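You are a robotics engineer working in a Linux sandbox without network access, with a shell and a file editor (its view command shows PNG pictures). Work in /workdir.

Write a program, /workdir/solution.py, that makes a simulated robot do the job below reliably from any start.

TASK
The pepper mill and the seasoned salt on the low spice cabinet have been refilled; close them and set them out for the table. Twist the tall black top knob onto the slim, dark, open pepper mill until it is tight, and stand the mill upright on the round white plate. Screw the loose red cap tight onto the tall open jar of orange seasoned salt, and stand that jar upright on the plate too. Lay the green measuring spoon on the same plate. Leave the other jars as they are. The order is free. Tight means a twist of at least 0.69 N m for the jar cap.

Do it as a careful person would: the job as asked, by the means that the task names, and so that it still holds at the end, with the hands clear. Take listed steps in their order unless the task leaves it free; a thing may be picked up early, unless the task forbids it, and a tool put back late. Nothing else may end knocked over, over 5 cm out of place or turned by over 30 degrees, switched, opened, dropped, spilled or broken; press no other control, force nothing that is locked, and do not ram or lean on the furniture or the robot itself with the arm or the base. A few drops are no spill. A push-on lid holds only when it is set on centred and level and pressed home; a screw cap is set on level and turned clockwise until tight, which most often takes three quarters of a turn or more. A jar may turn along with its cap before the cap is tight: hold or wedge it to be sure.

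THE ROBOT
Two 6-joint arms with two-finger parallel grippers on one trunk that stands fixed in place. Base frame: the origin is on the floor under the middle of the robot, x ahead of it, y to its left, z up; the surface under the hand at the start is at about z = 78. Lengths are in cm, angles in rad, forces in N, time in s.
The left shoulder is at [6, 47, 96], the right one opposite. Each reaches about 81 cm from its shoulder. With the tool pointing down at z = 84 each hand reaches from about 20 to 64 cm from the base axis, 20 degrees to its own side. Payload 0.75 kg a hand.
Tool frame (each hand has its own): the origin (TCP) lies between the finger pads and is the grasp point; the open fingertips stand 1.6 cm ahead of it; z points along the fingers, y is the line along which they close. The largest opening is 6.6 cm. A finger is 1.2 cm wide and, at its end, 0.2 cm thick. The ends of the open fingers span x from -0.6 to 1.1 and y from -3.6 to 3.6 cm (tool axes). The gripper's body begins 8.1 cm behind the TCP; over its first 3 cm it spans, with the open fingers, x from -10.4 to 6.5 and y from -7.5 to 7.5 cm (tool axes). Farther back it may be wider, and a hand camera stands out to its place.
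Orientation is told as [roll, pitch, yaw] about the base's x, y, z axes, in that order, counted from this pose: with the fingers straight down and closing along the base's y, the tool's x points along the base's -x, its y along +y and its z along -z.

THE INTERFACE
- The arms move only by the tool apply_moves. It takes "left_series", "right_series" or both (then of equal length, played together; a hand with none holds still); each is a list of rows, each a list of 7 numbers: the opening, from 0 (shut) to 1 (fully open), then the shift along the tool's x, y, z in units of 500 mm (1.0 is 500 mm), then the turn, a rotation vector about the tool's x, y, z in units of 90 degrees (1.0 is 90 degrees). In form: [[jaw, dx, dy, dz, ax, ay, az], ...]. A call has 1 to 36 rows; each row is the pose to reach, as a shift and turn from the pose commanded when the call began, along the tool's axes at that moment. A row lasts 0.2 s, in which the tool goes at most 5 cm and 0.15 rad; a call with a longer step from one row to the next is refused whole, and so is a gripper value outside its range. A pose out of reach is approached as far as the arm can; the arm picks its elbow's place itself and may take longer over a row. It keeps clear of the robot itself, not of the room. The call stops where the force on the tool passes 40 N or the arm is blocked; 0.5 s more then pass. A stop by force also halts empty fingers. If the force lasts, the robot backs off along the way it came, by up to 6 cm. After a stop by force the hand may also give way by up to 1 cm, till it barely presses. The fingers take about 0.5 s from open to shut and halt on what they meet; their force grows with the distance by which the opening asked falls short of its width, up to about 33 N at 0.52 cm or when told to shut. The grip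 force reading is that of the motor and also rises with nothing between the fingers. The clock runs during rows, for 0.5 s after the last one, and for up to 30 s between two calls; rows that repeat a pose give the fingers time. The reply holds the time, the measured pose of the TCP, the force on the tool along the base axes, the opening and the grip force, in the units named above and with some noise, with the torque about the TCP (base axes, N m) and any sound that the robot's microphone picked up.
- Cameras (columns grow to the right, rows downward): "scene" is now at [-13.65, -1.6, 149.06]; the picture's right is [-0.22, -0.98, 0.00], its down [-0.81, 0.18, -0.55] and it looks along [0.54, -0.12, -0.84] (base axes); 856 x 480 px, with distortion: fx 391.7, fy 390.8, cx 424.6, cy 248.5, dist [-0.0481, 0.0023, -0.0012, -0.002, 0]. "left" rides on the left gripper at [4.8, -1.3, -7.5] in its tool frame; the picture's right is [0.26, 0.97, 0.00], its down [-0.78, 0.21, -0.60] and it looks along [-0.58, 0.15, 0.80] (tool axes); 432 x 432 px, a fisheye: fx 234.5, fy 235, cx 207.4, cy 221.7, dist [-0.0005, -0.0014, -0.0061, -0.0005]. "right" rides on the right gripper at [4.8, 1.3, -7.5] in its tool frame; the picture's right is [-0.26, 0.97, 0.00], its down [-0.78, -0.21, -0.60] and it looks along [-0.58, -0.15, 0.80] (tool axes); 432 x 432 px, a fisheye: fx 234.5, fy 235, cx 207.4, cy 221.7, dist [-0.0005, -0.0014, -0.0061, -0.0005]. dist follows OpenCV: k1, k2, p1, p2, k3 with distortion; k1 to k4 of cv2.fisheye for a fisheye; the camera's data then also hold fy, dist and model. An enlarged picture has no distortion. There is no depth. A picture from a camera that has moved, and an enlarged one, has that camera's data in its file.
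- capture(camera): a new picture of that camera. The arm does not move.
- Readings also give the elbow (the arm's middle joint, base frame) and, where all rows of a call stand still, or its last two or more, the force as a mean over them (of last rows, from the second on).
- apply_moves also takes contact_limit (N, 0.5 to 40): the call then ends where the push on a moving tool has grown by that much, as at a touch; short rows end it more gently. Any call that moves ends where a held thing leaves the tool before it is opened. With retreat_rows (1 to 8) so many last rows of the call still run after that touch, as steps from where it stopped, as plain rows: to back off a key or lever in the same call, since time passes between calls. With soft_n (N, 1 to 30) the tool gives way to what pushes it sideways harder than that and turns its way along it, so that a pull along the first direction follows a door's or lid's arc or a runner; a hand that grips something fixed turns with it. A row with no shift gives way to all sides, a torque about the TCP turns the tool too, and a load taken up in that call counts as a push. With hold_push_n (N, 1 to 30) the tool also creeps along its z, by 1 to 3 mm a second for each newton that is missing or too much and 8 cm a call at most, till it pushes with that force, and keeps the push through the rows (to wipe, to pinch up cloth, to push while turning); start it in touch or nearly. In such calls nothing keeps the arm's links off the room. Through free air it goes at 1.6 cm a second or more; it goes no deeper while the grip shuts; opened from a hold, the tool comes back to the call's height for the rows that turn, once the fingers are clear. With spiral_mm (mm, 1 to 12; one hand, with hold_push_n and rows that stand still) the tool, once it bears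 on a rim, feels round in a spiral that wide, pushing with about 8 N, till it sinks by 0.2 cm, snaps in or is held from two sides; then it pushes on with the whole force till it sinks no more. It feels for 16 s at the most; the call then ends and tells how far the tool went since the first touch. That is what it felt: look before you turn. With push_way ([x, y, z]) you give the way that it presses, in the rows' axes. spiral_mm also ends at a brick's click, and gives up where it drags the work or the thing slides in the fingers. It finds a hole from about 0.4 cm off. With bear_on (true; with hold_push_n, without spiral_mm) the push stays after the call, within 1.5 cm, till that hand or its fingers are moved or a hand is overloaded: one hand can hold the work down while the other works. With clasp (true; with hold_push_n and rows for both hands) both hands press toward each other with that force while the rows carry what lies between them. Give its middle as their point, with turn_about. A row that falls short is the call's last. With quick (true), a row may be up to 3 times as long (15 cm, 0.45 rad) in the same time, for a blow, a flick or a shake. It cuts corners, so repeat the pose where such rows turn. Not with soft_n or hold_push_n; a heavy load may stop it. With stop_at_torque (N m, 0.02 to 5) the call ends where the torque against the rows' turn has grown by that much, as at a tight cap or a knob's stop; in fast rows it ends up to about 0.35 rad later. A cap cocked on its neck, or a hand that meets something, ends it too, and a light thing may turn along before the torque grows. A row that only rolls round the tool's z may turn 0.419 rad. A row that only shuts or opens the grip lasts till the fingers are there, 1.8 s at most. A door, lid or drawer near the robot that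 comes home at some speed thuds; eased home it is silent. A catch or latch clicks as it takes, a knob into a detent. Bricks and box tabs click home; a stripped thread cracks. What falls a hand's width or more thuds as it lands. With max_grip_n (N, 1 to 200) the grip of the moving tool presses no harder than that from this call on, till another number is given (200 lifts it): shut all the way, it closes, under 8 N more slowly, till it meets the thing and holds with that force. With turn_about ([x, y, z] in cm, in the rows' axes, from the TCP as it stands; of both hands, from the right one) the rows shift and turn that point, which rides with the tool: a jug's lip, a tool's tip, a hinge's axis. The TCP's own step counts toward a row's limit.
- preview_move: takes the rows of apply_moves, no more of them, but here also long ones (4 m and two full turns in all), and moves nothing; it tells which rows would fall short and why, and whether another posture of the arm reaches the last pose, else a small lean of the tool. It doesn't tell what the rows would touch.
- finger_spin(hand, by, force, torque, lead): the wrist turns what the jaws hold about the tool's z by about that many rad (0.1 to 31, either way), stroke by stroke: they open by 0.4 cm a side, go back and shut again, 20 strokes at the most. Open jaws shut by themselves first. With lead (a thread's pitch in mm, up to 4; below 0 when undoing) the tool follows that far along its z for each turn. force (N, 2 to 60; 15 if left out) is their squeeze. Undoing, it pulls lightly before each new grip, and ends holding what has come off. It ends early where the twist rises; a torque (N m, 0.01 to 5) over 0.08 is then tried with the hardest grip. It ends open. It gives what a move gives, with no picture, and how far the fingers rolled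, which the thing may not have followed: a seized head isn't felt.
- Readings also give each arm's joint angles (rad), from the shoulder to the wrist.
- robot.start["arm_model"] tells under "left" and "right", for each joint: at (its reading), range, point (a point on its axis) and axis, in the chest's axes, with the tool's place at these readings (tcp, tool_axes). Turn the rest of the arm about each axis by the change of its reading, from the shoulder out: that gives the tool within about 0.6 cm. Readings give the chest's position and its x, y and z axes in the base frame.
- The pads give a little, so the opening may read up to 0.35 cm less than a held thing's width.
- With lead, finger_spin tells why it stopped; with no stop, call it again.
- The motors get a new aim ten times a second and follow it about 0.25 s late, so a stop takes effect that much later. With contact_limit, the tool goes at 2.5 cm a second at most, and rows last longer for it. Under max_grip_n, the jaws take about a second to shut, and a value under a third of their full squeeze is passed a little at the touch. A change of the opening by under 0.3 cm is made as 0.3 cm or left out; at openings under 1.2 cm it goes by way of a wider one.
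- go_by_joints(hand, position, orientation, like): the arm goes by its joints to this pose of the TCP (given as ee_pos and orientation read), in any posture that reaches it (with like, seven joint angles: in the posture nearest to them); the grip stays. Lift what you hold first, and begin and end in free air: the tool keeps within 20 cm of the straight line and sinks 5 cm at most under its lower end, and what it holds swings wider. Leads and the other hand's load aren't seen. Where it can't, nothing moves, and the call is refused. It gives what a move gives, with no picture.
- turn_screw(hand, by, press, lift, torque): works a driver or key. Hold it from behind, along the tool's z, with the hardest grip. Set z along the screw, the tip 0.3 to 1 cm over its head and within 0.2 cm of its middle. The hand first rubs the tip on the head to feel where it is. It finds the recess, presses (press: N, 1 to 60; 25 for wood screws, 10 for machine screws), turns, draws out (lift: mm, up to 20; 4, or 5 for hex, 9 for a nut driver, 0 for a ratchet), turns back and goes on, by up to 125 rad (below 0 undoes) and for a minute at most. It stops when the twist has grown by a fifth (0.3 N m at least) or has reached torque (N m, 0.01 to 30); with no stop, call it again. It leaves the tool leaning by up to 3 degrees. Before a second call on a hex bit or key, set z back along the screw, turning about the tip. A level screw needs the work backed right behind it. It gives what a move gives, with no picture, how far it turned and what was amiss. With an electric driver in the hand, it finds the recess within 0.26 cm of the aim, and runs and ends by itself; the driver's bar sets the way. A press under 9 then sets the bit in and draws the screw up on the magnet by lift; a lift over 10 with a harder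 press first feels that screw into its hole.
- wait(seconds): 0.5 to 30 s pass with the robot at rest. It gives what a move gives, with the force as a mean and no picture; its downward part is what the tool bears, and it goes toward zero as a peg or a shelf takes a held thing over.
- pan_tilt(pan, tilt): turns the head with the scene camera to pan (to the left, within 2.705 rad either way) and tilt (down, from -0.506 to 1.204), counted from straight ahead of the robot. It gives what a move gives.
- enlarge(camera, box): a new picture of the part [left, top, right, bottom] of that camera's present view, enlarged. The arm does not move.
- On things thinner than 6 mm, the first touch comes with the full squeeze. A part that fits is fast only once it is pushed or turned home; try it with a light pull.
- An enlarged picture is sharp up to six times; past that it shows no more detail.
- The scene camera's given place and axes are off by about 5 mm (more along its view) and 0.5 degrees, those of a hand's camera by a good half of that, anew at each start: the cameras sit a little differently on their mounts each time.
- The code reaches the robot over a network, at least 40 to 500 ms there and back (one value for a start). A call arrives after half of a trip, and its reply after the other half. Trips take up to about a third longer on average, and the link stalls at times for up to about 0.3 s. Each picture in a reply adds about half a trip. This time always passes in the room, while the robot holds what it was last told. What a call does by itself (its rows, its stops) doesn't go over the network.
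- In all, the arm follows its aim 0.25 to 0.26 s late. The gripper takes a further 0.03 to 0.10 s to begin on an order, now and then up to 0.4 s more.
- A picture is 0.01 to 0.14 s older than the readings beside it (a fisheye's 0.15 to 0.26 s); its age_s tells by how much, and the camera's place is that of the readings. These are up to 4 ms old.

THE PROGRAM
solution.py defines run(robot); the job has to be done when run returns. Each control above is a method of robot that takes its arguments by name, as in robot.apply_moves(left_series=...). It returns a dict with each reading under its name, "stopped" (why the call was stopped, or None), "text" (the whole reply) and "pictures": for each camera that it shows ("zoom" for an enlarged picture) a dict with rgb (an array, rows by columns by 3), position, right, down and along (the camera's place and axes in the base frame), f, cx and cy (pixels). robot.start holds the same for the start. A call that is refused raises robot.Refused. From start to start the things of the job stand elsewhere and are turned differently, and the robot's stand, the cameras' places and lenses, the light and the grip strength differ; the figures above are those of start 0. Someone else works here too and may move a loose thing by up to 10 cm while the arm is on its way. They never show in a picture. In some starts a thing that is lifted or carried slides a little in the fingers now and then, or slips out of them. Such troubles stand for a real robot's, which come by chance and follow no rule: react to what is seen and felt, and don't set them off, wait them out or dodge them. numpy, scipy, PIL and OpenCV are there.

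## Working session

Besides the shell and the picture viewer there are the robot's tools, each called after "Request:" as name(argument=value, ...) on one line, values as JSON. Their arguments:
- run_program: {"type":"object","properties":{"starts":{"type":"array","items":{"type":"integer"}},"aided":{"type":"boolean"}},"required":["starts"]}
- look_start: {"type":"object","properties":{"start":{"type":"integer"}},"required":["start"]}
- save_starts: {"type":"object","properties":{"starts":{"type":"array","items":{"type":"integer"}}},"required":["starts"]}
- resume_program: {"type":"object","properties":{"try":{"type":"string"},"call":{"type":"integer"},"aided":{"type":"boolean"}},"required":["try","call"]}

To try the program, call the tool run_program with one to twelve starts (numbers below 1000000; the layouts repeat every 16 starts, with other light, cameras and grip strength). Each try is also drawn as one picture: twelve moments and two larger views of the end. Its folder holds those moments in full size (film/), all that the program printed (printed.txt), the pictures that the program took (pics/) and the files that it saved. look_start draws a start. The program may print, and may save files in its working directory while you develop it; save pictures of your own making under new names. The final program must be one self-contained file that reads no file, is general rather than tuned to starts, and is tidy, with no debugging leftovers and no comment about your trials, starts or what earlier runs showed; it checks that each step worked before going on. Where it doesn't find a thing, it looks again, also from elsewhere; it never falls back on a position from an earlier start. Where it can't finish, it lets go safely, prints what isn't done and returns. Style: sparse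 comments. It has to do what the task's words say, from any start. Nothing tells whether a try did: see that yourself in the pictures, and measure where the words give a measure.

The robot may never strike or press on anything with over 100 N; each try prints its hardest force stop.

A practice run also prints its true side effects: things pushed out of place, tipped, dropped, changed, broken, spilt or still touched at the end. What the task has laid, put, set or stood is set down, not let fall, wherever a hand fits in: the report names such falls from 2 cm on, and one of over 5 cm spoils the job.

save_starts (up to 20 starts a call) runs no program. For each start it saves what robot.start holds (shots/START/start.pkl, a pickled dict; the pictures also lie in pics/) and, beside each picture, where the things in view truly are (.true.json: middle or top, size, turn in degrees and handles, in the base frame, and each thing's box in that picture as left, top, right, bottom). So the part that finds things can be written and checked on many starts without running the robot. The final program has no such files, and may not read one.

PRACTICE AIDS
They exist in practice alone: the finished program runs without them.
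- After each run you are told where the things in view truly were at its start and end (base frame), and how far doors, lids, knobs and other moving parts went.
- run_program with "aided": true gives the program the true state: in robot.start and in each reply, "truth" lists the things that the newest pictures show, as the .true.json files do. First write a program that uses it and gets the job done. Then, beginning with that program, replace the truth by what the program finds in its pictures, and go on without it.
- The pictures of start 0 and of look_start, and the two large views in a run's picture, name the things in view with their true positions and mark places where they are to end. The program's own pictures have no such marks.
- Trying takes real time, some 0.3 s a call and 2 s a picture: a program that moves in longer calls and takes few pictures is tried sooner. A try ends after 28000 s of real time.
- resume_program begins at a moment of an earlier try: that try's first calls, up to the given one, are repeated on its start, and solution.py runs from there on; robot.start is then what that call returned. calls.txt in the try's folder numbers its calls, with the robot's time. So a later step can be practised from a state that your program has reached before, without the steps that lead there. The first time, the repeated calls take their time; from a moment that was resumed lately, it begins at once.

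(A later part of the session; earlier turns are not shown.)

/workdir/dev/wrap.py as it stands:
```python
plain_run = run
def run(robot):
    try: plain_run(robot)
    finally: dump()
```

```bash
cd /workdir && cat build.sh && wc -l src/*.py solution.py && cat src/a_base.py src/b_rig.py
```

```text
#!/bin/bash
# build.sh [experiment file | final]
cd /workdir
if [ "$1" = final ]; then cat src/[a-z]_*.py | grep -v '#dbg' > solution.py
elif [ -n "$1" ]; then cat src/[a-z]_*.py dev/dbg.py $1 > solution.py
else cat src/[a-z]_*.py dev/dbg.py dev/wrap.py > solution.py; fi
python3 -m py_compile solution.py
   284 src/a_base.py
   281 src/b_rig.py
    33 src/c_body.py
   236 src/d_see.py
   193 src/e_world.py
   120 src/f_plan.py
   179 src/g_look.py
   145 src/h_hands.py
   167 src/i_screw.py
   155 src/z_job.py
  1835 solution.py
  3628 total
"""Cap the pepper mill and the salt jar, and set them out on the plate with the spoon.

Lengths are in cm, angles in rad. A pose is (position, 3x3 matrix of the tool's axes).
"""
import contextlib
import copy

import cv2
import numpy as np
from scipy import ndimage
from scipy.optimize import least_squares
from scipy.sparse.csgraph import dijkstra
from scipy.spatial.transform import Rotation

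TABLE = 78.0
UP = np.array([0.0, 0.0, 1.0])
DEG = np.pi / 180


class Trouble(Exception):
    """A step did not work out."""


class Stuck(Trouble):
    """No step is left that could be tried."""


# ---------------------------------------------------------------- geometry

def norm(v):
    return np.linalg.norm(v, axis=-1)


def unit(v):
    v = np.asarray(v, float)
    return v / (norm(v)[..., None] + 1e-12)


def rot(v):
    return cv2.Rodrigues(np.asarray(v, float))[0]


def rotvec(R):
    return Rotation.from_matrix(R).as_rotvec()


def rx(a):
    c, s = np.cos(a), np.sin(a)
    return np.array([[1, 0, 0], [0, c, -s], [0, s, c]])


def ry(a):
    c, s = np.cos(a), np.sin(a)
    return np.array([[c, 0, s], [0, 1, 0], [-s, 0, c]])


def rz(a):
    c, s = np.cos(a), np.sin(a)
    return np.array([[c, -s, 0], [s, c, 0], [0, 0, 1]])


def heading(a):
    return np.array([np.cos(a), np.sin(a), 0.0])


def bearing(v):
    return np.arctan2(v[1], v[0])


def wrap(a):
    return (a + np.pi) % (2 * np.pi) - np.pi


def at_height(p, z):
    return np.array([p[0], p[1], z], float)


def angle_between(a, b):
    return np.arccos(np.clip(unit(a) @ unit(b), -1, 1))


def turn_onto(a, b):
    return rot(unit(np.cross(a, b)) * angle_between(a, b))


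def blend(a, b, t):
    return a[0] + t * (b[0] - a[0]), a[1] @ rot(t * rotvec(a[1].T @ b[1]))


def shifted(pose, by):
    return pose[0] + by, pose[1]


def backed(pose, by):
    return shifted(pose, -by * pose[1][:, 2])


def turned(pose, R, about):
    return about + R @ (pose[0] - about), R @ pose[1]


def compose(a, b):
    return a[0] + a[1] @ b[0], a[1] @ b[1]


def invert(a):
    return -a[1].T @ a[0], a[1].T


# -------------------------------------------------------------- kinematics

SIDE = {"left": -1, "right": 1}
UPPER_ARM = np.array([5.955, 0.0, 30.0])
FOREARM = 30.0
HAND = 19.975
FLANGE = np.array([[0.0, 0, 1], [0, 1, 0], [-1, 0, 0]])
Q_LOW = np.array([-2.9, -1.7, 0.68, -1.5, -1.7, -2.9])
Q_HIGH = np.array([2.9, 1.12, 2.9, 1.5, 2.08, 2.9])


def tool_axes(yaw, pitch=np.pi / 2, roll=0.0):
    """Fingers pointing along the heading yaw and down by pitch."""
    return rz(yaw) @ ry(pitch) @ rx(roll) @ FLANGE


def shoulder(side):
    return np.array([6.0, -47.0 * SIDE[side], 96.0])


def forward(side, q):
    """Pose of the tool and place of the elbow."""
    s = SIDE[side]
    upper = rz(s * q[0]) @ ry(q[1])
    elbow = shoulder(side) + upper @ UPPER_ARM
    fore = upper @ ry(q[2] - np.pi / 2)
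    R = fore @ rx(s * q[3]) @ ry(q[4]) @ rx(s * q[5]) @ FLANGE
    return elbow + FOREARM * fore[:, 0] + HAND * R[:, 2], R, elbow


def inverse(side, pose):
    """Joint angles with the elbow up and the forearm rolled least, or None out of reach."""
    s, (p, R) = SIDE[side], pose
    d = p - HAND * R[:, 2] - shoulder(side)
    span, upper = norm(d), norm(UPPER_ARM)
    if not 8 < span < upper + FOREARM - 0.01:
        return None
    crook = np.arctan2(UPPER_ARM[0], UPPER_ARM[2])
    lift = np.arccos(d[2] / span) - crook - np.arccos((upper ** 2 + span ** 2 - FOREARM ** 2) / (2 * upper * span))
    bend = np.pi + crook - np.arccos((upper ** 2 + FOREARM ** 2 - span ** 2) / (2 * upper * FOREARM))
    M = (rz(bearing(d)) @ ry(lift + bend - np.pi / 2)).T @ R @ FLANGE.T
    g = 1.0 if M[2, 0] <= 0 else -1.0
    return np.array([s * bearing(d), lift, bend, s * np.arctan2(g * M[1, 0], -g * M[2, 0]),
                     g * np.arccos(np.clip(M[0, 0], -1, 1)), s * np.arctan2(g * M[0, 1], g * M[0, 2])])


# ----------------------------------------------------------------- cameras

class View:
    """A picture with its lens and pose."""

    def __init__(self, picture):
        self.rgb = picture["rgb"]
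        self.p = np.array(picture["position"], float)
        u, _, vt = np.linalg.svd(np.array([picture["right"], picture["down"], picture["along"]], float).T)
        self.R = u @ vt
        self.f = np.array([picture["f"], picture.get("fy", picture["f"])])
        self.c = np.array([picture["cx"], picture["cy"]])
        self.model = picture.get("model")
        self.k = np.array(picture.get("dist", np.zeros(5)), float)

    def posed(self, p, R):
        other = copy.copy(self)
        other.p, other.R = p, R
        return other

    def _stretch(self, t):
        t2, k = np.minimum(t * t, 1.6), self.k
        return 1 + t2 * (k[0] + t2 * (k[1] + t2 * (k[2] + t2 * k[3])))

    def project(self, points):
        d = (np.asarray(points, float) - self.p) @ self.R
        if self.model == "fisheye":
            r = np.hypot(d[..., 0], d[..., 1]) + 1e-9
            t = np.arctan2(r, d[..., 2])
            return d[..., :2] * (t * self._stretch(t) / r)[..., None] * self.f + self.c
        xy = d[..., :2] / np.maximum(d[..., 2:], 1e-3)
        if self.model:
            x, y = xy[..., 0], xy[..., 1]
            r2, (k1, k2, p1, p2, k3) = np.minimum(x * x + y * y, 3), self.k
            m = 1 + r2 * (k1 + r2 * (k2 + r2 * k3))
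            xy = np.stack([x * m + 2 * p1 * x * y + p2 * (r2 + 2 * x * x),
                           y * m + p1 * (r2 + 2 * y * y) + 2 * p2 * x * y], -1)
        return xy * self.f + self.c

    def rays(self, pixels):
        xy = (np.asarray(pixels, float) - self.c) / self.f
        if self.model == "fisheye":
            r = t = norm(xy) + 1e-9
            for _ in range(6):
                t = r / self._stretch(t)
            d = np.concatenate([xy * (np.sin(t) / r)[..., None], np.cos(t)[..., None]], -1)
        else:
            if self.model:
                xy = cv2.undistortPoints(xy.reshape(-1, 1, 2), np.eye(3), self.k).reshape(xy.shape)
            d = unit(np.concatenate([xy, np.ones(xy.shape[:-1] + (1,))], -1))
        return d @ self.R.T

    def hit(self, pixels, z):
        d = self.rays(pixels)
        return self.p + d * ((z - self.p[2]) / d[..., 2])[..., None]

    def inside(self, pixels, margin=2):
        h, w = self.rgb.shape[:2]
        ok = (pixels >= margin).all(-1) & (pixels[..., 0] < w - margin) & (pixels[..., 1] < h - margin)
        return ok & (norm(pixels - self.c) < self.f[0]) if self.model == "fisheye" else ok


def sample(image, pixels):
    uv = np.asarray(pixels, np.float32)
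    flat = uv.reshape(-1, uv.shape[-2] if uv.ndim > 1 else 1, 2)
    out = cv2.remap(image, flat[..., 0], flat[..., 1], cv2.INTER_LINEAR, borderValue=0)
    return out.reshape(uv.shape[:-1] + image.shape[2:])


# ---------------------------------------- locating a camera by the top's grain

CELL = 0.1
GRID = np.stack(np.meshgrid(np.arange(17, 72, CELL), np.arange(-48, 34, CELL), [TABLE], indexing="ij"), -1)[:, :, 0]


def grain(view):
    """The view laid flat on the cabinet top: its fine pattern, and where that may be the top."""
    pixels = view.project(GRID)
    rgb = sample(view.rgb, pixels).astype(np.float32)
    grey = np.log(rgb.mean(2) + 5)
    fine = cv2.GaussianBlur(grey, (0, 0), 1.0) - cv2.GaussianBlur(grey, (0, 0), 4)
    smooth = cv2.GaussianBlur(rgb, (0, 0), 1.5)
    ok = view.inside(pixels) & (np.ptp(smooth, axis=2) < 0.35 * smooth.max(2)) & (np.abs(fine) < 0.25)
    ok = cv2.erode(ok.astype(np.uint8), np.ones((7, 7))) > 0
    return (ok * fine / np.sqrt(cv2.GaussianBlur(fine * fine * ok, (0, 0), 6) + 1e-4)).astype(np.float32), ok


def match_grain(view, chart, search, half):
    """Pairs of a pixel of the view and the point of the chart that looks the same."""
    pattern, ok = grain(view)
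    padded = cv2.copyMakeBorder(chart, *[search] * 4, cv2.BORDER_CONSTANT, value=0)
    seen, found = [], []
    for i in range(half, GRID.shape[0] - half, 22):
        for j in range(half, GRID.shape[1] - half, 22):
            patch = np.s_[i - half:i + half, j - half:j + half]
            if not ok[i, j] or ok[patch].mean() < 0.85 or unit(view.p - GRID[i, j])[2] < 0.45:
                continue
            window = padded[i - half:i + half + 2 * search, j - half:j + half + 2 * search]
            m = cv2.matchTemplate(window, pattern[patch], cv2.TM_CCORR) / (2 * half) ** 2
            _, best, _, (b, a) = cv2.minMaxLoc(m)
            if best > 0.27 and 0 < a < 2 * search and 0 < b < 2 * search:
                da = (m[a - 1, b] - m[a + 1, b]) / (2 * (m[a - 1, b] - 2 * best + m[a + 1, b]))
                db = (m[a, b - 1] - m[a, b + 1]) / (2 * (m[a, b - 1] - 2 * best + m[a, b + 1]))
                seen.append(GRID[i, j] - [CELL / 2, CELL / 2, 0])
                found.append(seen[-1] + CELL * np.array([a + da - search, b + db - search, 0]))
    return view.project(np.reshape(seen, (-1, 3))), np.reshape(found, (-1, 3))


def locate(view, chart):
    """Rays in the camera's axes and the chart points they meet, or None."""
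    for search, half in ((50, 20), (10, 16), (4, 16)):
        pixels, points = match_grain(view, chart, search, half)
        if len(points) < 12:
            return None
        if search > 10:
            rays = view.rays(pixels) @ view.R
            good = cv2.solvePnPRansac(points - view.p, rays[:, :2] / rays[:, 2:], np.eye(3), None,
                                      reprojectionError=0.012, iterationsCount=500, flags=cv2.SOLVEPNP_AP3P)[3]
            if good is None or len(good) < 8:
                return None
            pixels, points = pixels[good[:, 0]], points[good[:, 0]]
        fit = least_squares(lambda x: (view.posed(view.p + x[:3], rot(x[3:]) @ view.R).project(points) - pixels).ravel(),
                            np.zeros(6), loss="cauchy", f_scale=1.0)
        view = view.posed(view.p + fit.x[:3], rot(fit.x[3:]) @ view.R)
    good = np.flatnonzero(norm(fit.fun.reshape(-1, 2)) < 0.8)
    if len(good) < 25:
        return None
    good = good[::len(good) // 90 + 1]
    return view.rays(pixels[good]) @ view.R, points[good]


# ------------------------------------------------------------- the robot

FULL_OPENING = 6.6
STRAIGHT_WRIST = 0.12
ARM_SPREAD = np.array([2 * DEG] * 6 + [0.3] * 3 + [0.4 * DEG] * 3 + [0.15, 0.15, 0.25] + [0.15 * DEG] * 3)
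HEAD_SPREAD = np.array([0.5, 0.5, 1.2] + [0.6 * DEG] * 3)


# How far a joint's aim must lie beyond it, going either way: a constant and a part of the load's moment.
LAGS = {1: np.array([[2, 7.5, 1.5, 1.3, 2.4, 2.4], [0, -1.7, 0, 0, -7.5, 0]]) / 1e3,
        -1: np.array([[-2, -9.5, -12.5, -0.6, -3.3, -1], [0, -5.1, 0, 0, -11, 0]]) / 1e3}


def moments(side, q):
    """What the arm's weight puts on each joint, in relative units."""
    p, R, elbow = forward(side, q)
    out, wrist = heading(SIDE[side] * q[0]), p - HAND * R[:, 2]
    hand = 0.035 * (p - wrist) @ out
    fore = hand + 0.11 * (wrist - elbow) @ out
    return np.array([0, fore + 0.19 * (elbow - shoulder(side)) @ out, fore, 0, hand * np.cos(q[3]), 0])


def true_joints(side, q, errors):
    """Joint readings corrected for their zero and for the sag under the arm's weight."""
    return q + errors[:6] + (moments(side, q) - [0, 6, 3, 0, 0, 0]) * [0, errors[15], errors[16], 0, errors[17], 0]


def true_camera(side, q, view, errors):
    p0, R0, _ = forward(side, q)
    p, R, _ = forward(side, true_joints(side, q, errors))
    return p + errors[12:15] + R @ (R0.T @ (view.p - p0) + errors[6:9]), R @ rot(errors[9:12]) @ R0.T @ view.R


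class Arm:
    """One arm, moved by true poses; it allows for the errors of its readings and for friction."""

    def __init__(self, rig, side):
        self.rig, self.side = rig, side
        self.errors = np.zeros(len(ARM_SPREAD))
        self.opening = FULL_OPENING
        self.load = None
        self.extra_lag = {1: np.zeros(6), -1: np.zeros(6)}
        self.commanded = self.q

    def reading(self, name):
        return self.rig.readings[f"{self.side}_{name}"]

    @property
    def q(self):
        return np.delete(self.reading("joint angles"), 2)

    @property
    def partner(self):
        return next(arm for arm in self.rig.arms.values() if arm is not self)

    @property
    def balls(self):
        return arm_balls(self, self.q, hand_balls(self.side, self.reading("opening")))

    def pose_at(self, q):
        p, R, _ = forward(self.side, true_joints(self.side, q, self.errors))
        return p + self.errors[12:15], R

    @property
    def pose(self):
        return self.pose_at(self.q)

    def joints(self, pose):
        """The readings at which the tool truly has this pose, or None."""
        q = inverse(self.side, shifted(pose, -self.errors[12:15]))
        if q is None:
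            return None
        q = 2 * q - true_joints(self.side, q, self.errors)
        return q if (q > Q_LOW).all() and (q < Q_HIGH).all() else None

    def between(self, a, b, step):
        (p0, R0, _), (p1, R1, _) = forward(self.side, a), forward(self.side, b)
        n = int(max(norm(p1 - p0) / step, np.abs(b - a).sum() / (0.06 * step + 0.03),
                    norm(rotvec(R0.T @ R1)) / (0.06 + 0.018 * step))) + 1
        return [a + (b - a) * (i + 1) / n for i in range(n)]

    def line(self, start, end, step=2.0):
        n = int(max(norm(end[0] - start[0]) / step, norm(rotvec(start[1].T @ end[1])) / 0.2)) + 1
        path = [self.joints(blend(start, end, (i + 1) / n)) for i in range(n)]
        return None if any(q is None for q in path) else path

    def send(self, aims):
        """Play joint aims as rows; gives the reason for a stop, or None."""
        p0, R0, _ = forward(self.side, self.commanded)
        rows = []
        for q in aims:
            p, R, _ = forward(self.side, q)
            rows.append([self.opening / FULL_OPENING, *(R0.T @ (p - p0) / 50), *(rotvec(R0.T @ R) / (np.pi / 2))])
        reply = self.rig.call("apply_moves", **{f"{self.side}_series": np.round(rows, 6).tolist()})
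        stopped = reply["stopped"] or ("out of reach" if "hand out of reach" in reply["text"] else None)
        self.commanded = self.q if stopped else aims[-1]
        return stopped

    def hop(self, aim):
        """Go by the joints: rows can't be trusted to pass a straight wrist."""
        p, R, _ = forward(self.side, aim)
        angles = Rotation.from_matrix(R @ tool_axes(0).T).as_euler("xyz")
        stopped = self.rig.call("go_by_joints", hand=self.side, position=p.tolist(), orientation=angles.tolist(),
                                like=np.insert(aim, 2, 0).tolist())["stopped"]
        self.commanded = self.q if stopped else aim
        return stopped

    def play(self, aims):
        while aims:
            bent = [abs(aim[4]) > STRAIGHT_WRIST for aim in aims] + [False]
            if bent[0] or not any(bent):
                count = min(bent.index(False) or len(aims), 36)
                stopped = self.send(aims[:count])
            else:
                count = bent.index(True) + 1
                stopped = self.hop(aims[count - 1])
            if stopped:
                return stopped
            aims = aims[count:]
        return None

    def lag(self, ways, q):
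        ahead, back = (LAGS[s][0] + LAGS[s][1] * moments(self.side, q) + self.extra_lag[s] for s in (1, -1))
        return (ahead + back) / 2 + ways * (ahead - back) / 2

    def subdivided(self, start, path, step):
        return [q for a, b in zip([start] + path, path) for q in self.between(a, b, step)]

    def follow(self, path, step=2.5, touching=False):
        """Go through these joint readings, each joint led by the lag it shows in its direction.
        In free air, what is missed at the end corrects the lags."""
        fine = self.subdivided(self.q, path, step)
        lead, ways, anchor, aims = self.commanded - self.q, np.zeros(6), self.q, []
        for q in fine:
            going = np.abs(q - anchor) > 0.002
            ways, anchor = np.where(going, np.sign(q - anchor), ways), np.where(going, q, anchor)
            lag = self.lag(ways, q)
            insist = (ways * lead > ways * lag) & (len(fine) == 1 and not touching)
            aims.append(q + np.where((ways == 0) | insist, lead, lag))
        stopped = self.play(self.subdivided(self.commanded, aims + aims[-1:] * 2, 4.5))
        if not stopped and not touching:
            missed = np.clip(fine[-1] - self.q, -0.012, 0.012)
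            for sign in (1, -1):
                self.extra_lag[sign] += missed * (0.1 * (ways != 0) + 0.15 * (ways == sign))
        return stopped

    def go(self, pose, step=2.0, touching=False):
        path = self.line(self.pose, pose, step)
        if path is None:
            raise Trouble(f"the {self.side} hand can't reach {np.round(pose[0], 1)}")
        return self.follow(path, step, touching)

    def miss(self, pose):
        p, R = self.pose
        return max(norm(pose[0] - p), 10 * norm(rotvec(R.T @ pose[1])))

    def reach(self, pose, step=2.0, within=0.12):
        """Go to a pose in free air and correct until the readings agree."""
        for _ in range(5):
            if self.go(pose, step):
                raise Trouble(f"the {self.side} arm was stopped")
            if self.miss(pose) < within:
                break

    def bear(self, down):
        """Take the lead off the joints, so that the hand stays put when jostled, and lean down a little."""
        q = self.joints(shifted(self.pose, -down * UP))
        self.play(self.between(self.commanded, (self.q if q is None else q) + self.lag(0, self.q), 0.5))

    def roll(self, by, step=0.13):
        count = int(abs(by) / step) + 1
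        return self.play([self.commanded + [0, 0, 0, 0, 0, SIDE[self.side] * by * (i + 1) / count] for i in range(count)])

    def roll_friction(self):
        """The torque about the vertical that is read while the empty hand rolls clockwise."""
        torques = []
        for _ in range(4):
            self.roll(3 * DEG)
            torques.append(self.reading("ft_torque")[2])
        self.roll(-12 * DEG)
        return np.mean(torques[1:])

    def jaws(self, opening):
        self.opening = min(opening, FULL_OPENING)
        self.send([self.commanded] * 3)
        return self.reading("opening")


class Rig:
    """The robot with both arms and its cameras, calibrated against the cabinet top."""

    def __init__(self, robot):
        self.robot = robot
        self.readings = robot.start
        self.arms = {side: Arm(self, side) for side in SIDE}
        self.head = np.zeros(6)
        self.scene = self.chart = None
        self.sightings, self.calibrated = [], False

    def call(self, name, **arguments):
        try:
            reply = getattr(self.robot, name)(**arguments)
        except self.robot.Refused as refusal:
            raise Trouble(f"{name} was refused: {refusal}") from None
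        trace(self, name, arguments, reply)  #dbg
        if "left_ee_pos" in reply:
            self.readings = reply
        return reply

    def true_scene(self, view, head=None):
        head = self.head if head is None else head
        return view.posed(view.p + view.R @ head[:3], view.R @ rot(head[3:]))

    def aim_head(self, pan, tilt):
        self.call("pan_tilt", pan=pan, tilt=tilt)
        self.scene = View(self.call("capture", camera="scene")["pictures"]["scene"])

    def zoom(self, point, times):
        """An enlarged scene picture round a point, as the camera gives it."""
        h, w = self.scene.rgb.shape[:2]
        half = np.array([w, h]) / (2 * times)
        centre = np.clip(self.true_scene(self.scene).project(point), half, [w, h] - half)
        box = [int(round(v)) for v in (*(centre - half), *(centre + half))]
        return View(self.call("enlarge", camera="scene", box=box)["pictures"]["zoom"])

    def make_chart(self, views):
        self.chart, self.chart_view = np.zeros(GRID.shape[:2], np.float32), views[0]
        self.sightings = []
        for view in views:
            pattern, ok = grain(view)
            self.chart[ok] = pattern[ok]

    def hand_picture(self, arm):
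        self.call("wait", seconds=0.5)
        return View(self.call("capture", camera=arm.side)["pictures"][arm.side]), arm.q

    def sight(self, arm, view, q):
        """Keep what a hand's picture tells about that arm's errors."""
        pairs = locate(view, self.chart)
        if pairs is not None:
            rays, points = pairs
            self.sightings.append((arm.side, q, view, rays, (points - self.chart_view.p) @ self.chart_view.R))

    def calibrate(self):
        n = len(ARM_SPREAD)
        spread = np.r_[HEAD_SPREAD, ARM_SPREAD, ARM_SPREAD]
        place = {"left": slice(6, 6 + n), "right": slice(6 + n, 6 + 2 * n)}

        def misfit(x, sighting):
            side, q, view, rays, chart_rays = sighting
            scene = self.true_scene(self.chart_view, x[:6])
            d = chart_rays @ scene.R.T
            p, R = true_camera(side, q, view, x[place[side]])
            seen = unit((scene.p + d * (TABLE - scene.p[2]) / d[:, 2:] - p) @ R)
            return (seen - rays).ravel() * 3000 / np.sqrt(len(rays))

        def solve():
            x = np.zeros(len(spread))
            for _ in range(3):
                H, g = np.diag(spread ** -2.0), x / spread ** 2
                for sighting in self.sightings:
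                    r = misfit(x, sighting)
                    J = np.zeros((len(r), len(x)))
                    for i in np.r_[0:6, place[sighting[0]]]:
                        J[:, i] = (misfit(x + 1e-5 * (np.arange(len(x)) == i), sighting) - r) / 1e-5
                    H, g = H + J.T @ J, g + J.T @ r
                x = x - np.linalg.solve(H, g)
            return x, [norm(misfit(x, sighting)) for sighting in self.sightings]

        x, misfits = solve()
        while max(misfits, default=0) > 10:
            del self.sightings[np.argmax(misfits)]
            x, misfits = solve()
        note('calibration', np.array(misfits))  #dbg
        if any(sum(sighting[0] == side for sighting in self.sightings) < 4 for side in SIDE):
            raise Trouble("the hands' cameras couldn't be matched with the head's")
        self.head, self.calibrated = x[:6], True
        for side, arm in self.arms.items():
            arm.errors = x[place[side]]
```

```bash
cd /workdir && cat src/c_body.py src/d_see.py src/e_world.py
```

```text
# ------------------------------------------------- the robot's body as balls

DECK_TOP, DECK_FRONT = 83.3, 18.2
FINGER_BALLS = [(0.25, 0.2, 1.2, 0.5), (0.2, 0.5, 0.1, 0.7), (0.5, 0.95, -1.4, 0.85), (-0.5, 0.95, -1.4, 0.85),
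                (1.0, 1.45, -3.1, 1.1), (-1.0, 1.45, -3.1, 1.1), (1.6, 1.7, -5.1, 1.2), (-1.6, 1.7, -5.1, 1.2),
                (0.0, 1.7, -5.1, 1.2), (1.0, 1.7, -7.0, 1.2), (-1.0, 1.7, -7.0, 1.2)]
PALM_BALLS = ([(x, y, -8.8, 1.5) for x in (-1, 1) for y in np.linspace(-6.4, 6.4, 7)]
              + [(x, y, z, 1.8) for x, z in ((-9.7, -11.1), (-7.6, -12.2)) for y in (-1.1, 1.1)]
              + [(-5.0, 0, -12.5, 1.5), (-1.2, 0, -12, 3.0), (0, 0, -15.5, 3.8), (0, 0, -19, 3.8)])
N_FINGER_BALLS = 2 * len(FINGER_BALLS)


def hand_balls(side, opening):
    """Rows of centre and radius in the tool's axes: the fingers first, the camera last."""
    fingers = [(x, s * (opening / 2 + y), z, r) for x, y, z, r in FINGER_BALLS for s in (-1, 1)]
    return np.array(fingers + PALM_BALLS + [(3.3, 1.3 * SIDE[side], -8.7, 0.7), (5.4, 1.3 * SIDE[side], -8.3, 1.3)])


def placed(pose, balls):
    return np.c_[pose[0] + balls[:, :3] @ pose[1].T, balls[:, 3]]


def rod(a, b, radii):
    return np.c_[np.linspace(a, b, len(radii)), radii]


def arm_balls(arm, q, hand):
    pose, elbow = arm.pose_at(q), forward(arm.side, q)[2]
    wrist = pose[0] - HAND * pose[1][:, 2]
    return np.vstack([placed(pose, hand), rod(wrist, elbow, [3.6, 3.6, 3.6, 3.5, 3.3, 3, 3, 3, 3.5, 4.5]),
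                      rod(elbow, shoulder(arm.side), [4.5] * 6)])


# ------------------------------------------------------------------- seeing

def ramp(x, low, high):
    return np.clip((x - low) / (high - low), 0, 1)


TOP_SAMPLES = GRID[70:430:6, 300:700:6].reshape(-1, 3)


class Sight:
    """A view with its colour classes and with what hides parts of it."""

    def __init__(self, view, balls=()):
        self.view = view
        self.rgb = cv2.GaussianBlur(view.rgb.astype(np.float32), (0, 0), 0.8)
        hue, sat, value = cv2.split(cv2.cvtColor(self.rgb + 3, cv2.COLOR_RGB2HSV))
        hue = (hue + 180) % 360 - 180
        self.depth = np.full(hue.shape, 1e3, np.float32)
        self.hide(balls)
        pixels = view.project(TOP_SAMPLES)
        top = sample(value, pixels)[self.shows(TOP_SAMPLES, pixels) & (sample(sat, pixels) < 0.3)]
        light = np.log(value / (np.percentile(top, 40) if len(top) > 40 else np.median(value)))
        self.maps = {"red": ramp(hue, -28, -18) * ramp(hue, 8, 4) * ramp(sat, 0.35, 0.55) * ramp(value, 25, 45),
                     "orange": ramp(hue, 3, 7) * ramp(hue, 30, 24) * ramp(sat, 0.33, 0.5) * ramp(value, 25, 45),
                     "green": ramp(hue, 62, 70) * ramp(hue, 130, 115) * ramp(sat, 0.3, 0.5),
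                     "dark": np.clip(-light / 0.55, 0, 3),
                     "pale": ramp(light, 0.05, 0.4) * ramp(sat, 0.3, 0.2)}

    def hide(self, balls):
        ring = np.linspace(0, 2 * np.pi, 16, endpoint=False)
        for *centre, radius in sorted(balls, key=lambda ball: -norm(ball[:3] - self.view.p)):
            away = centre - self.view.p
            if norm(away) > 1.1 * radius and away @ self.view.R[:, 2] > radius * (self.view.model != "fisheye"):
                u = unit(np.cross(away, self.view.R[:, 1]))
                edge = centre + radius * (np.outer(np.cos(ring), u) + np.outer(np.sin(ring), np.cross(unit(away), u)))
                outline = np.clip(self.view.project(edge), -3000, 3000).astype(np.int32)
                cv2.fillConvexPoly(self.depth, outline, float(norm(away) - radius / 2))

    def behind(self, balls):
        other = copy.copy(self)
        other.depth = self.depth.copy()
        other.hide(balls)
        return other

    def shows(self, points, pixels):
        eye = self.view.p
        rise = (DECK_TOP - points[..., 2]) / (eye[2] - points[..., 2] + 1e-9)
        behind_deck = (0 < rise) & (rise < 1) & (points[..., 0] + rise * (eye[0] - points[..., 0]) < DECK_FRONT + 0.5)
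        at = np.clip(pixels, 0, np.array(self.depth.shape[::-1]) - 1).astype(int)
        return self.view.inside(pixels, 4) & ~behind_deck & (self.depth[at[..., 1], at[..., 0]] > norm(points - eye))


def bare_top(view):
    """The pixels that have the colour and the even grain of the cabinet top."""
    rgb, samples = np.log(view.rgb.astype(np.float32) + 8), view.project(TOP_SAMPLES)
    tone = cv2.GaussianBlur(rgb, (0, 0), 1.5) - np.median(sample(rgb, samples), 0)
    fine = cv2.GaussianBlur(rgb.mean(2), (0, 0), 1.0) - cv2.GaussianBlur(rgb.mean(2), (0, 0), 3)
    gx, gy = cv2.Sobel(fine, -1, 1, 0), cv2.Sobel(fine, -1, 0, 1)
    a, b, c = (cv2.GaussianBlur(v, (0, 0), 3.5) for v in (gx * gx, gx * gy, gy * gy))
    weak, strong = (a + c) / 2 - np.hypot((a - c) / 2, b), (a + c) / 2 + np.hypot((a - c) / 2, b)
    usual = np.median(sample(weak, samples))
    bare = (np.ptp(tone, axis=2) < 0.22) & (tone.mean(2) < 0.55) & (weak > 0.3 * usual) & (strong < 5 * usual)
    return cv2.morphologyEx(bare.astype(np.uint8), cv2.MORPH_OPEN, np.ones((7, 7)))


class Drum:
    """A round part of a thing with the colour of its outline; rims tells which rims bound that colour."""

    def __init__(self, colour, radius, low, high, rims="solid", points=24):
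        self.colour, self.radius, self.low, self.high, self.rims, self.points = colour, radius, low, high, rims, points

    def raised(self, by):
        return Drum(self.colour, self.radius, self.low + by, self.high + by, "top")

    def outline(self, feet, R, eye):
        """For each foot: points of the outline, its direction, the way out, and which points count."""
        axis = R[:, 2]
        height = (eye - feet) @ axis
        toward = eye - feet - height[:, None] * axis
        u = unit(toward)[:, None]
        v = np.cross(axis, u)
        graze = np.arccos(np.minimum(self.radius / (norm(toward) + 1e-9), 1))[:, None]
        feet, pieces = feet[:, None], []
        count = int((self.high - self.low) / 0.45)
        for sign in (-1, 1) if count else ():
            out = (np.cos(graze)[..., None] * u + sign * np.sin(graze)[..., None] * v).repeat(count, 1)
            along = np.linspace(self.low, self.high, count + 2)[1:-1, None] * axis
            pieces.append((feet + along + self.radius * out, 0 * out + axis, out, (graze > 0.3).repeat(count, 1)))
        turn = wrap(np.arange(self.points) * 2 * np.pi / self.points + 0.1)
        out = np.cos(turn)[:, None] * u + np.sin(turn)[:, None] * v
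        facing, away = np.abs(turn) < graze - 0.15, np.abs(turn) > graze + 0.1
        for level, sign in {"none": (), "top": ((self.high, 1),)}.get(self.rims, ((self.low, -1), (self.high, 1))):
            end_seen = (sign * (height - level) > 0)[:, None]
            counts = facing if self.rims == "band" else np.where(end_seen, away, facing)
            way = np.where((counts & away)[..., None], out, sign * axis) + 0.3 * (self.rims != "band") * (out + sign * axis)
            pieces.append((feet + level * axis + self.radius * out, np.cross(axis, out), way, counts))
        return [np.concatenate(piece, 1) for piece in zip(*pieces)]

    def middle(self, feet, R, eye):
        centre = feet + R[:, 2] * (self.low + self.high) / 2
        toward = eye - centre
        return centre + self.radius * (self.rims == "band") * unit(toward - np.outer(toward @ R[:, 2], R[:, 2]))


class Flat:
    """A flat part of a thing, given by one side of its outline: x, half width, height."""

    def __init__(self, colour, side):
        self.colour = colour
        side = np.array(side, float)
        self.spine = side[len(side) // 2] * [1, 0, 1]
        along = np.gradient(side, axis=0)
        self.points, self.along = np.vstack([side, side * [1, -1, 1]]), unit(np.vstack([along, along * [1, -1, 1]]))
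        self.out = np.cross(UP, self.along) * np.repeat([1, -1], len(side))[:, None]

    def outline(self, feet, R, eye):
        points = feet[:, None] + self.points @ R.T
        return points, 0 * points + self.along @ R.T, 0 * points + self.out @ R.T, np.ones(points.shape[:2], bool)

    def middle(self, feet, R, eye):
        return feet + R @ self.spine


def outline_in(sight, part, feet, R):
    """The outline in the picture: points, pixels, outward normals, pixels to a cm, and which are in sight."""
    view = sight.view
    points, along, out, counts = part.outline(feet, R, view.p)
    pixels = view.project(points)
    tangent = view.project(points + 0.05 * along) - pixels
    normal = unit(tangent[..., ::-1] * [1, -1])
    normal *= np.sign((normal * (view.project(points + 0.05 * out) - pixels)).sum(-1))[..., None]
    scale = view.f[0] / norm(points - view.p)
    return points, pixels, normal, scale, counts & (norm(tangent) > 0.012 * scale) & sight.shows(points, pixels)


def likeness(sights, parts, feet, R, reach=0.3):
    """How well the colours along the outlines bear out the thing at each foot, from 0 to 1."""
    total, seen = np.zeros(len(feet)), np.zeros(len(feet))
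    for sight in sights:
        for part in parts:
            _, pixels, normal, scale, ok = outline_in(sight, part, feet, R)
            step = normal * (reach * scale)[..., None]
            colour = sight.maps[part.colour]
            weight = ok * np.minimum(scale / 8, 1)
            total += (weight * np.clip(sample(colour, pixels - step) - sample(colour, pixels + step), -1, 1)).sum(1)
            seen += weight.sum(1)
    return total / (seen + 10)


def search(sights, parts, spots, turns):
    """The likeliest poses with the foot at one of the spots and one of the (turn, offset) pairs."""
    found = []
    for R, offset in turns:
        feet = spots + offset
        votes, seen = np.zeros(len(feet)), np.zeros(len(feet))
        for sight in sights:
            middle = parts[0].middle(feet, R, sight.view.p)
            pixels = sight.view.project(middle)
            shown = sight.shows(middle, pixels)
            votes += shown * (sample(sight.maps[parts[0].colour], pixels) > 0.6)
            seen += shown
        feet = feet[np.argsort(-votes / (seen + 0.5))[:min(4000, ((votes > 0) & (votes > 0.25 * seen)).sum())]]
        if len(feet):
            scores = likeness(sights, parts, feet, R)
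            found.append((scores.max(), (feet[scores.argmax()], R)))
    return sorted(found, key=lambda one: -one[0])


def edges(sight, part, pose, reach):
    """Outline points with the edges found near them: point, normal, edge pixel, scale; and how many were sought."""
    points, pixels, normal, scale, ok = (a[0] for a in outline_in(sight, part, pose[0][None], pose[1]))
    points, pixels, normal, scale = points[ok], pixels[ok], normal[ok], scale[ok]
    if not len(points):
        return points, normal, pixels, scale, 0
    n = int(max(reach * scale.mean(), 2.5) * 2)
    steps = np.arange(-n - 5, n + 6) / 2
    line = pixels[:, None] + normal[:, None] * steps[:, None]
    rgb, colour = sample(sight.rgb, line), sample(sight.maps[part.colour], line)
    jump = norm(rgb[:, 6:-4] - rgb[:, 4:-6])
    drop = np.clip(colour[:, :-10] - colour[:, 10:], 0, 1)
    best = (jump * drop * np.exp(-0.5 * (2 * steps[5:-5] / n) ** 2)).argmax(1)
    rows = np.arange(len(best))
    for _ in range(3):
        near = np.clip(best[:, None] + [-1, 0, 1], 0, 2 * n)
        best = near[rows, jump[rows[:, None], near].argmax(1)]
    a, b, c = (jump[rows, np.clip(best + k, 0, 2 * n)] for k in (-1, 0, 1))
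    good = (drop[rows, best] > 0.25) & (b > 3) & (b >= a) & (b >= c) & (best > 0) & (best < 2 * n)
    at = steps[5:-5][best] + 0.25 * (a - c) / (a - 2 * b + c - 1e-6)
    return points[good], normal[good], (pixels + normal * at[:, None])[good], scale[good], len(points)


def fit(sights, parts, pose, loose, axes=np.eye(3), reach=0.6, about=0.0):
    """Refine a pose by the edges. loose: how far it may shift along and turn about the axes, pivoting
    at the height about. Gives the pose, the share of its outline found, and how much of that is in sight."""
    pivot, x = pose[0] + about * pose[1][:, 2], np.zeros(6)

    def moved(x):
        turn = rot(axes @ (x[3:] * loose[3:]))
        return pivot + axes @ (x[:3] * loose[:3]) + turn @ (pose[0] - pivot), turn @ pose[1]

    for span in (reach, reach, 0.6 * reach, 0.25, 0.15):
        now, found, sought = moved(x), [], 0
        for sight in sights:
            for part in parts:
                points, normal, edge, scale, count = edges(sight, part, now, span)
                found.append((sight.view, (points - now[0]) @ now[1], normal, edge, scale))
                sought += count

        def misfit(x):
            p, R = moved(x)
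            return np.concatenate([((view.project(p + body @ R.T) - edge) * normal).sum(1) / np.hypot(0.05 * scale, 0.5)
                                   for view, body, normal, edge, scale in found])

        for _ in range(4):
            r = misfit(x)
            J = np.stack([(misfit(x + 1e-3 * e) - r) / 1e-3 for e in np.eye(6)], 1)
            w = 0.3 / (1 + (r * 0.15 / span) ** 2)
            x = x - np.linalg.solve(J.T * w @ J + np.eye(6), J.T @ (w * r) + x)
    count = int((np.abs(misfit(x)) < 2).sum())
    return moved(x), count / (sought + 5), sought


def centre_of_rings(view, guess, radii):
    """The point near a guess, at its height, round which the picture shows the clearest rings; and how clear."""
    tones = np.log(view.rgb.astype(np.float32) + 10)
    rings = radii[:, None, None] * [heading(a) for a in np.arange(0, 360, 10) * DEG]
    square = np.stack(np.meshgrid(*[np.linspace(-1, 1, 17)] * 2, [0]), -1).reshape(-1, 3)
    for span in (0.8, 0.12):
        spots = guess + span * square
        steps = np.diff(sample(tones, view.project(spots[:, None, None] + rings)), axis=1)
        contrast = norm(np.sort(steps, axis=2)[:, :, 8:-8].mean(2))
        best = norm(contrast).argmax()
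        guess = spots[best]
    return guess, contrast[best].max()


# --------------------------------------------------------------- the things

def spoon_side():
    handle = [(x, 0.61 - 0.044 * x) for x in np.arange(-5.6, 3, 0.6)]
    bowl = [(4.62 - 1.4 * np.cos(a), 1.4 * np.sin(a)) for a in np.linspace(0.8, 3.0, 7)]
    return [(x, y, 0.8 + 0.11 * x) for x, y in [(-6.1, 0.15), (-6.1, 0.55)] + handle + bowl]


class Thing:
    """Something of the job. Its pose is that of the middle of its foot, with z along its axis.
    It is held at the height waist to be screwed, and at the height carry, with one of the pitches, to be moved."""

    def __init__(self, name, radius, height, body, waist=0.0, carry=0.0, pitches=(90, 60, 45)):
        self.name, self.radius, self.height, self.body = name, radius, height, body
        self.waist, self.carry, self.pitches = waist, carry, pitches
        self.pose = self.hand = self.grip = None

    @property
    def parts(self):
        return self.body

    @property
    def balls(self):
        if isinstance(self.body[0], Flat):
            return rod([-5.3, 0, 0.3], [4.6, 0, 0.8], [0.9] * 9 + [1.5])
        count = int(self.height / self.radius * 1.5) + 1
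        low = min(self.radius, self.height / 2)
        return rod(low * UP, (self.height - low) * UP, [self.radius * 1.05] * count)

    @property
    def upright(self):
        return self.pose[1][2, 2] > np.cos(12 * DEG)

    def distance(self, points):
        local = (points - self.pose[0]) @ self.pose[1]
        if isinstance(self.body[0], Flat):
            return (norm(local[..., None, :] - self.balls[:, :3]) - self.balls[:, 3]).min(-1)
        side, end = norm(local[..., :2]) - self.radius, np.abs(local[..., 2] - self.height / 2) - self.height / 2 - 0.2
        return np.hypot(np.maximum(side, 0), np.maximum(end, 0)) + np.minimum(np.maximum(side, end), 0)


class Vessel(Thing):
    """A thing that takes a top at the height seat. While it is open it shows the marks, and from above the rings
    of its mouth (height, radii, least contrast). twists: the torque that is enough for it, and the one aimed at."""

    def __init__(self, name, radius, height, body, waist, carry, top, seat, marks, mouth, twists):
        super().__init__(name, radius, height, body, waist, carry, (15, 30, 45, 60))
        self.top, self.seat, self.marks, self.mouth, self.twists = top, seat, marks, mouth, twists
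        self.closed = self.tight = False

    @property
    def top_height(self):
        return self.seat + 0.28 * (not self.tight)

    @property
    def parts(self):
        return self.body + ([part.raised(self.top_height) for part in self.top.body] if self.closed else self.marks)


WELL = 7.5
PLATE_PROFILE = ([0, WELL, 9.3, 13.5], [0.57, 0.57, 1.8, 2.55])
SPOTS = GRID[30:480:4, 80:780:4].reshape(-1, 3)
FLOOR_STEP = 0.5
FLOOR = np.stack(np.meshgrid(np.arange(16, 82, FLOOR_STEP), np.arange(-56, 38, FLOOR_STEP), [TABLE], indexing="ij"), -1)[:, :, 0]
TALLEST = 22.0


class World:
    """What stands where, and how much room that leaves."""

    def __init__(self):
        self.plate = Thing("plate", 13.5, 2.5, [Drum("pale", 13.48, 2.5, 2.5, points=60)])
        self.cap = Thing("red cap", 2.53, 2.3, [Drum("red", 2.525, 0.07, 2.26)], waist=1.3, carry=1.5)
        self.knob = Thing("knob", 1.665, 3.6, [Drum("dark", 1.665, 0.1, 3.5)], waist=2.3, carry=2.0)
        self.spoon = Thing("spoon", 0.57, 1.5, [Flat("green", spoon_side())], pitches=(90, 75, 62, 52, 42))
        self.jar = Vessel("salt jar", 2.82, 16.8, [Drum("orange", 2.84, 3.5, 10.5, "none")], waist=8.5, carry=10.8,
                          top=self.cap, seat=14.87, marks=[Drum("pale", 2.22, 16.8, 16.8)],
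                          mouth=(16.8, np.arange(1.8, 2.7, 0.1), 0.17), twists=(0.8, 1.0))
        self.mill = Vessel("pepper mill", 1.88, 12.4, [Drum("red", 1.89, 6.15, 7.39, "band")], waist=6.3, carry=6.6,
                           top=self.knob, seat=9.15, marks=[Drum("dark", 1.65, 8.5, 8.77, "top")],
                           mouth=(8.77, np.arange(1.05, 1.85, 0.1), 0.65), twists=(0.3, 0.72))
        self.things = [self.plate, self.jar, self.mill, self.cap, self.knob, self.spoon]
        self.vessels = [self.jar, self.mill]
        self.mishaps = []
        self.edge, self.back = np.zeros(FLOOR.shape[:2], np.float32), 70.0
        self.expect_anything()

    def expect_anything(self):
        self.clutter = np.zeros(FLOOR.shape[:2], np.float32)

    @property
    def loose(self):
        return [t for t in self.things if not t.hand and not any(v.closed and v.top is t for v in self.vessels)]

    def standing(self, but=()):
        return [t for t in self.loose if t.pose is not None and t is not self.plate and t not in but]

    def balls(self, but=()):
        return [ball for t in self.standing(but) if t is not self.spoon for ball in placed(t.pose, t.balls)]

    def ground(self, points, widen=0.0):
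        """Height of the cabinet top or the plate under these points."""
        if self.plate.pose is None:
            return TABLE + 0 * points[..., 0]
        out = norm(points[..., :2] - self.plate.pose[0][:2])
        return TABLE + (out < self.plate.radius + widen) * np.interp(out + widen, *PLATE_PROFILE)

    def on_plate(self, thing):
        if thing.pose is None or self.plate.pose is None or thing.hand:
            return False
        out = norm(placed(thing.pose, thing.balls)[:, :2] - self.plate.pose[0][:2]).max()
        return out < 11 if thing is self.spoon else thing.upright and out < WELL - thing.radius + 1.0

    def plate_spots(self, thing):
        """(cost, spot, yaw): the spoon lies in the middle, along an arm's way in; the jar stands left, the mill right."""
        centre = self.plate.pose[0]
        ways = [bearing(centre - shoulder(side)) for side in ("right", "left")]
        if thing is self.spoon:
            return [(abs(turn) * 2 + abs(back - 1) / 4 + abs(side + 0.8) + 2 * k,
                     centre - back * heading(way + turn) + side * heading(way + turn + np.pi / 2), way + turn + flip)
                    for k, way in enumerate(ways) for turn in (0, -0.2, 0.2, -0.4, 0.4) for back in (1, 3)
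                    for side in (-0.8, 3, -4.5) for flip in (0, np.pi)]
        way = ways[0]
        if self.on_plate(self.spoon):
            way = wrap(2 * bearing(self.spoon.pose[1][:, 0])) / 2
        best = way + (np.pi / 2 if thing is self.jar else -np.pi / 2)
        return [(3 * abs(turn) + inward, centre + (WELL - thing.radius - inward) * heading(best + turn), 0.0)
                for inward in (0.5, 2) for turn in wrap(YAWS[::2])]

    def table_spots(self, thing):
        spots = FLOOR[14:66:6, ::6].reshape(-1, 3)
        if thing is not self.spoon:
            return [(0.05 * abs(spot[0] - 32), spot, 0.0) for spot in spots]
        return [(0.05 * abs(spot[0] - 32), spot, bearing(spot - shoulder(side)) + turn + flip)
                for spot in spots for side in SIDE for turn in (0, -0.4) for flip in (0, np.pi)]

    def places(self, thing, on_plate):
        """Free places for a thing as (cost, pose): in the plate's well, or on the cabinet top."""
        spoon, found = thing is self.spoon, []
        for cost, spot, yaw in self.plate_spots(thing) if on_plate else self.table_spots(thing):
            ends = self.ground(spot + np.outer([-5.5, 4.6], heading(yaw)) * spoon, 1.0 * spoon)
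            pose = at_height(spot, ends.mean()), rz(yaw) @ ry((ends[0] - ends[1]) / 10)
            balls = placed(pose, thing.balls) if spoon else np.array([[*pose[0] + UP, thing.radius]])
            if not on_plate:
                free = np.minimum(self.lookup(self.edge, balls)[0], self.lookup(self.clutter, balls)[0] - 1) - balls[:, 3]
                if free.min() < 2 or (self.ground(balls, thing.radius + 1.2) > TABLE).any():
                    continue
            gap = min([(other.distance(balls[:, :3]) - balls[:, 3]).min() for other in self.standing([thing])] + [9])
            if gap > (0.5 if on_plate else 2.5):
                found.append((cost + 2 / (gap + 0.5), pose))
        return found

    def lookup(self, field, points):
        cells = (points[..., :2] - FLOOR[0, 0, :2]) / FLOOR_STEP
        inside = np.clip(cells, 0, np.array(field.shape) - 1)
        return sample(field, inside[..., ::-1]), norm(cells - inside) * FLOOR_STEP

    def map_clutter(self, view):
        """Find the extent of the cabinet top, and the places on it that aren't seen to be free."""
        bare = bare_top(view)
        pixels = view.project(FLOOR)
        labels = ndimage.label((sample(bare, pixels) > 0) & Sight(view).shows(FLOOR, pixels))[0]
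        cells = np.argwhere(labels == np.bincount(labels[labels > 0]).argmax())
        top = cv2.fillConvexPoly(np.zeros(labels.shape, np.uint8), cv2.convexHull(cells[:, ::-1].astype(np.int32)), 1)
        self.edge = (ndimage.distance_transform_edt(np.pad(top, 1))[1:-1, 1:-1] * FLOOR_STEP).astype(np.float32)
        self.back = FLOOR[..., 0][self.edge > 0].max()
        for thing in self.loose:
            if thing.pose is not None:
                balls = rod(0 * UP, 2.5 * UP, [15.5] * 2) if thing is self.plate else thing.balls + [0, 0, 0, 2.0]
                flat = [1, 1, 0] if thing is self.plate else 1
                hull = placed(thing.pose, balls)[:, None, :3] + balls[:, 3, None, None] * BALL_POINTS * flat
                cv2.fillConvexPoly(bare, cv2.convexHull(view.project(hull.reshape(-1, 3)).astype(np.int32)), 1)
        taken = self.edge > 1
        for height in (0, 1, 2, 3):
            taken &= sample(bare, view.project(FLOOR + height * UP)) == 0
        taken = ndimage.binary_opening(taken, np.ones((5, 5)))
        self.clutter = (ndimage.distance_transform_edt(~taken) * FLOOR_STEP).astype(np.float32)

    def room(self, balls, but=()):
        """For each ball, the room it has beyond a safe margin: from the ground, and from all else."""
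        p, r = balls[..., :3], balls[..., 3]
        x, z = p[..., 0], p[..., 2]
        near, beyond = self.lookup(self.clutter, p)
        gaps = [np.hypot(np.hypot(near, beyond), np.maximum(z - TABLE - TALLEST, 0)) - 0.7,
                np.hypot(np.maximum(x - DECK_FRONT, 0), np.maximum(z - DECK_TOP, 0)) - 1.0,
                np.minimum(self.back - 2 - x, np.hypot(np.maximum(self.back - 12 - x, 0), np.maximum(TABLE + 20 - z, 0))) - 1.0]
        gaps += [thing.distance(p) - 0.8 for thing in self.standing(but)]
        return z - self.ground(p, r) - r - 0.7, np.min(gaps, 0) - r


BALL_POINTS = unit([(x, y, z) for x in range(-2, 3) for y in range(-2, 3) for z in range(-2, 3) if x or y or z])
```

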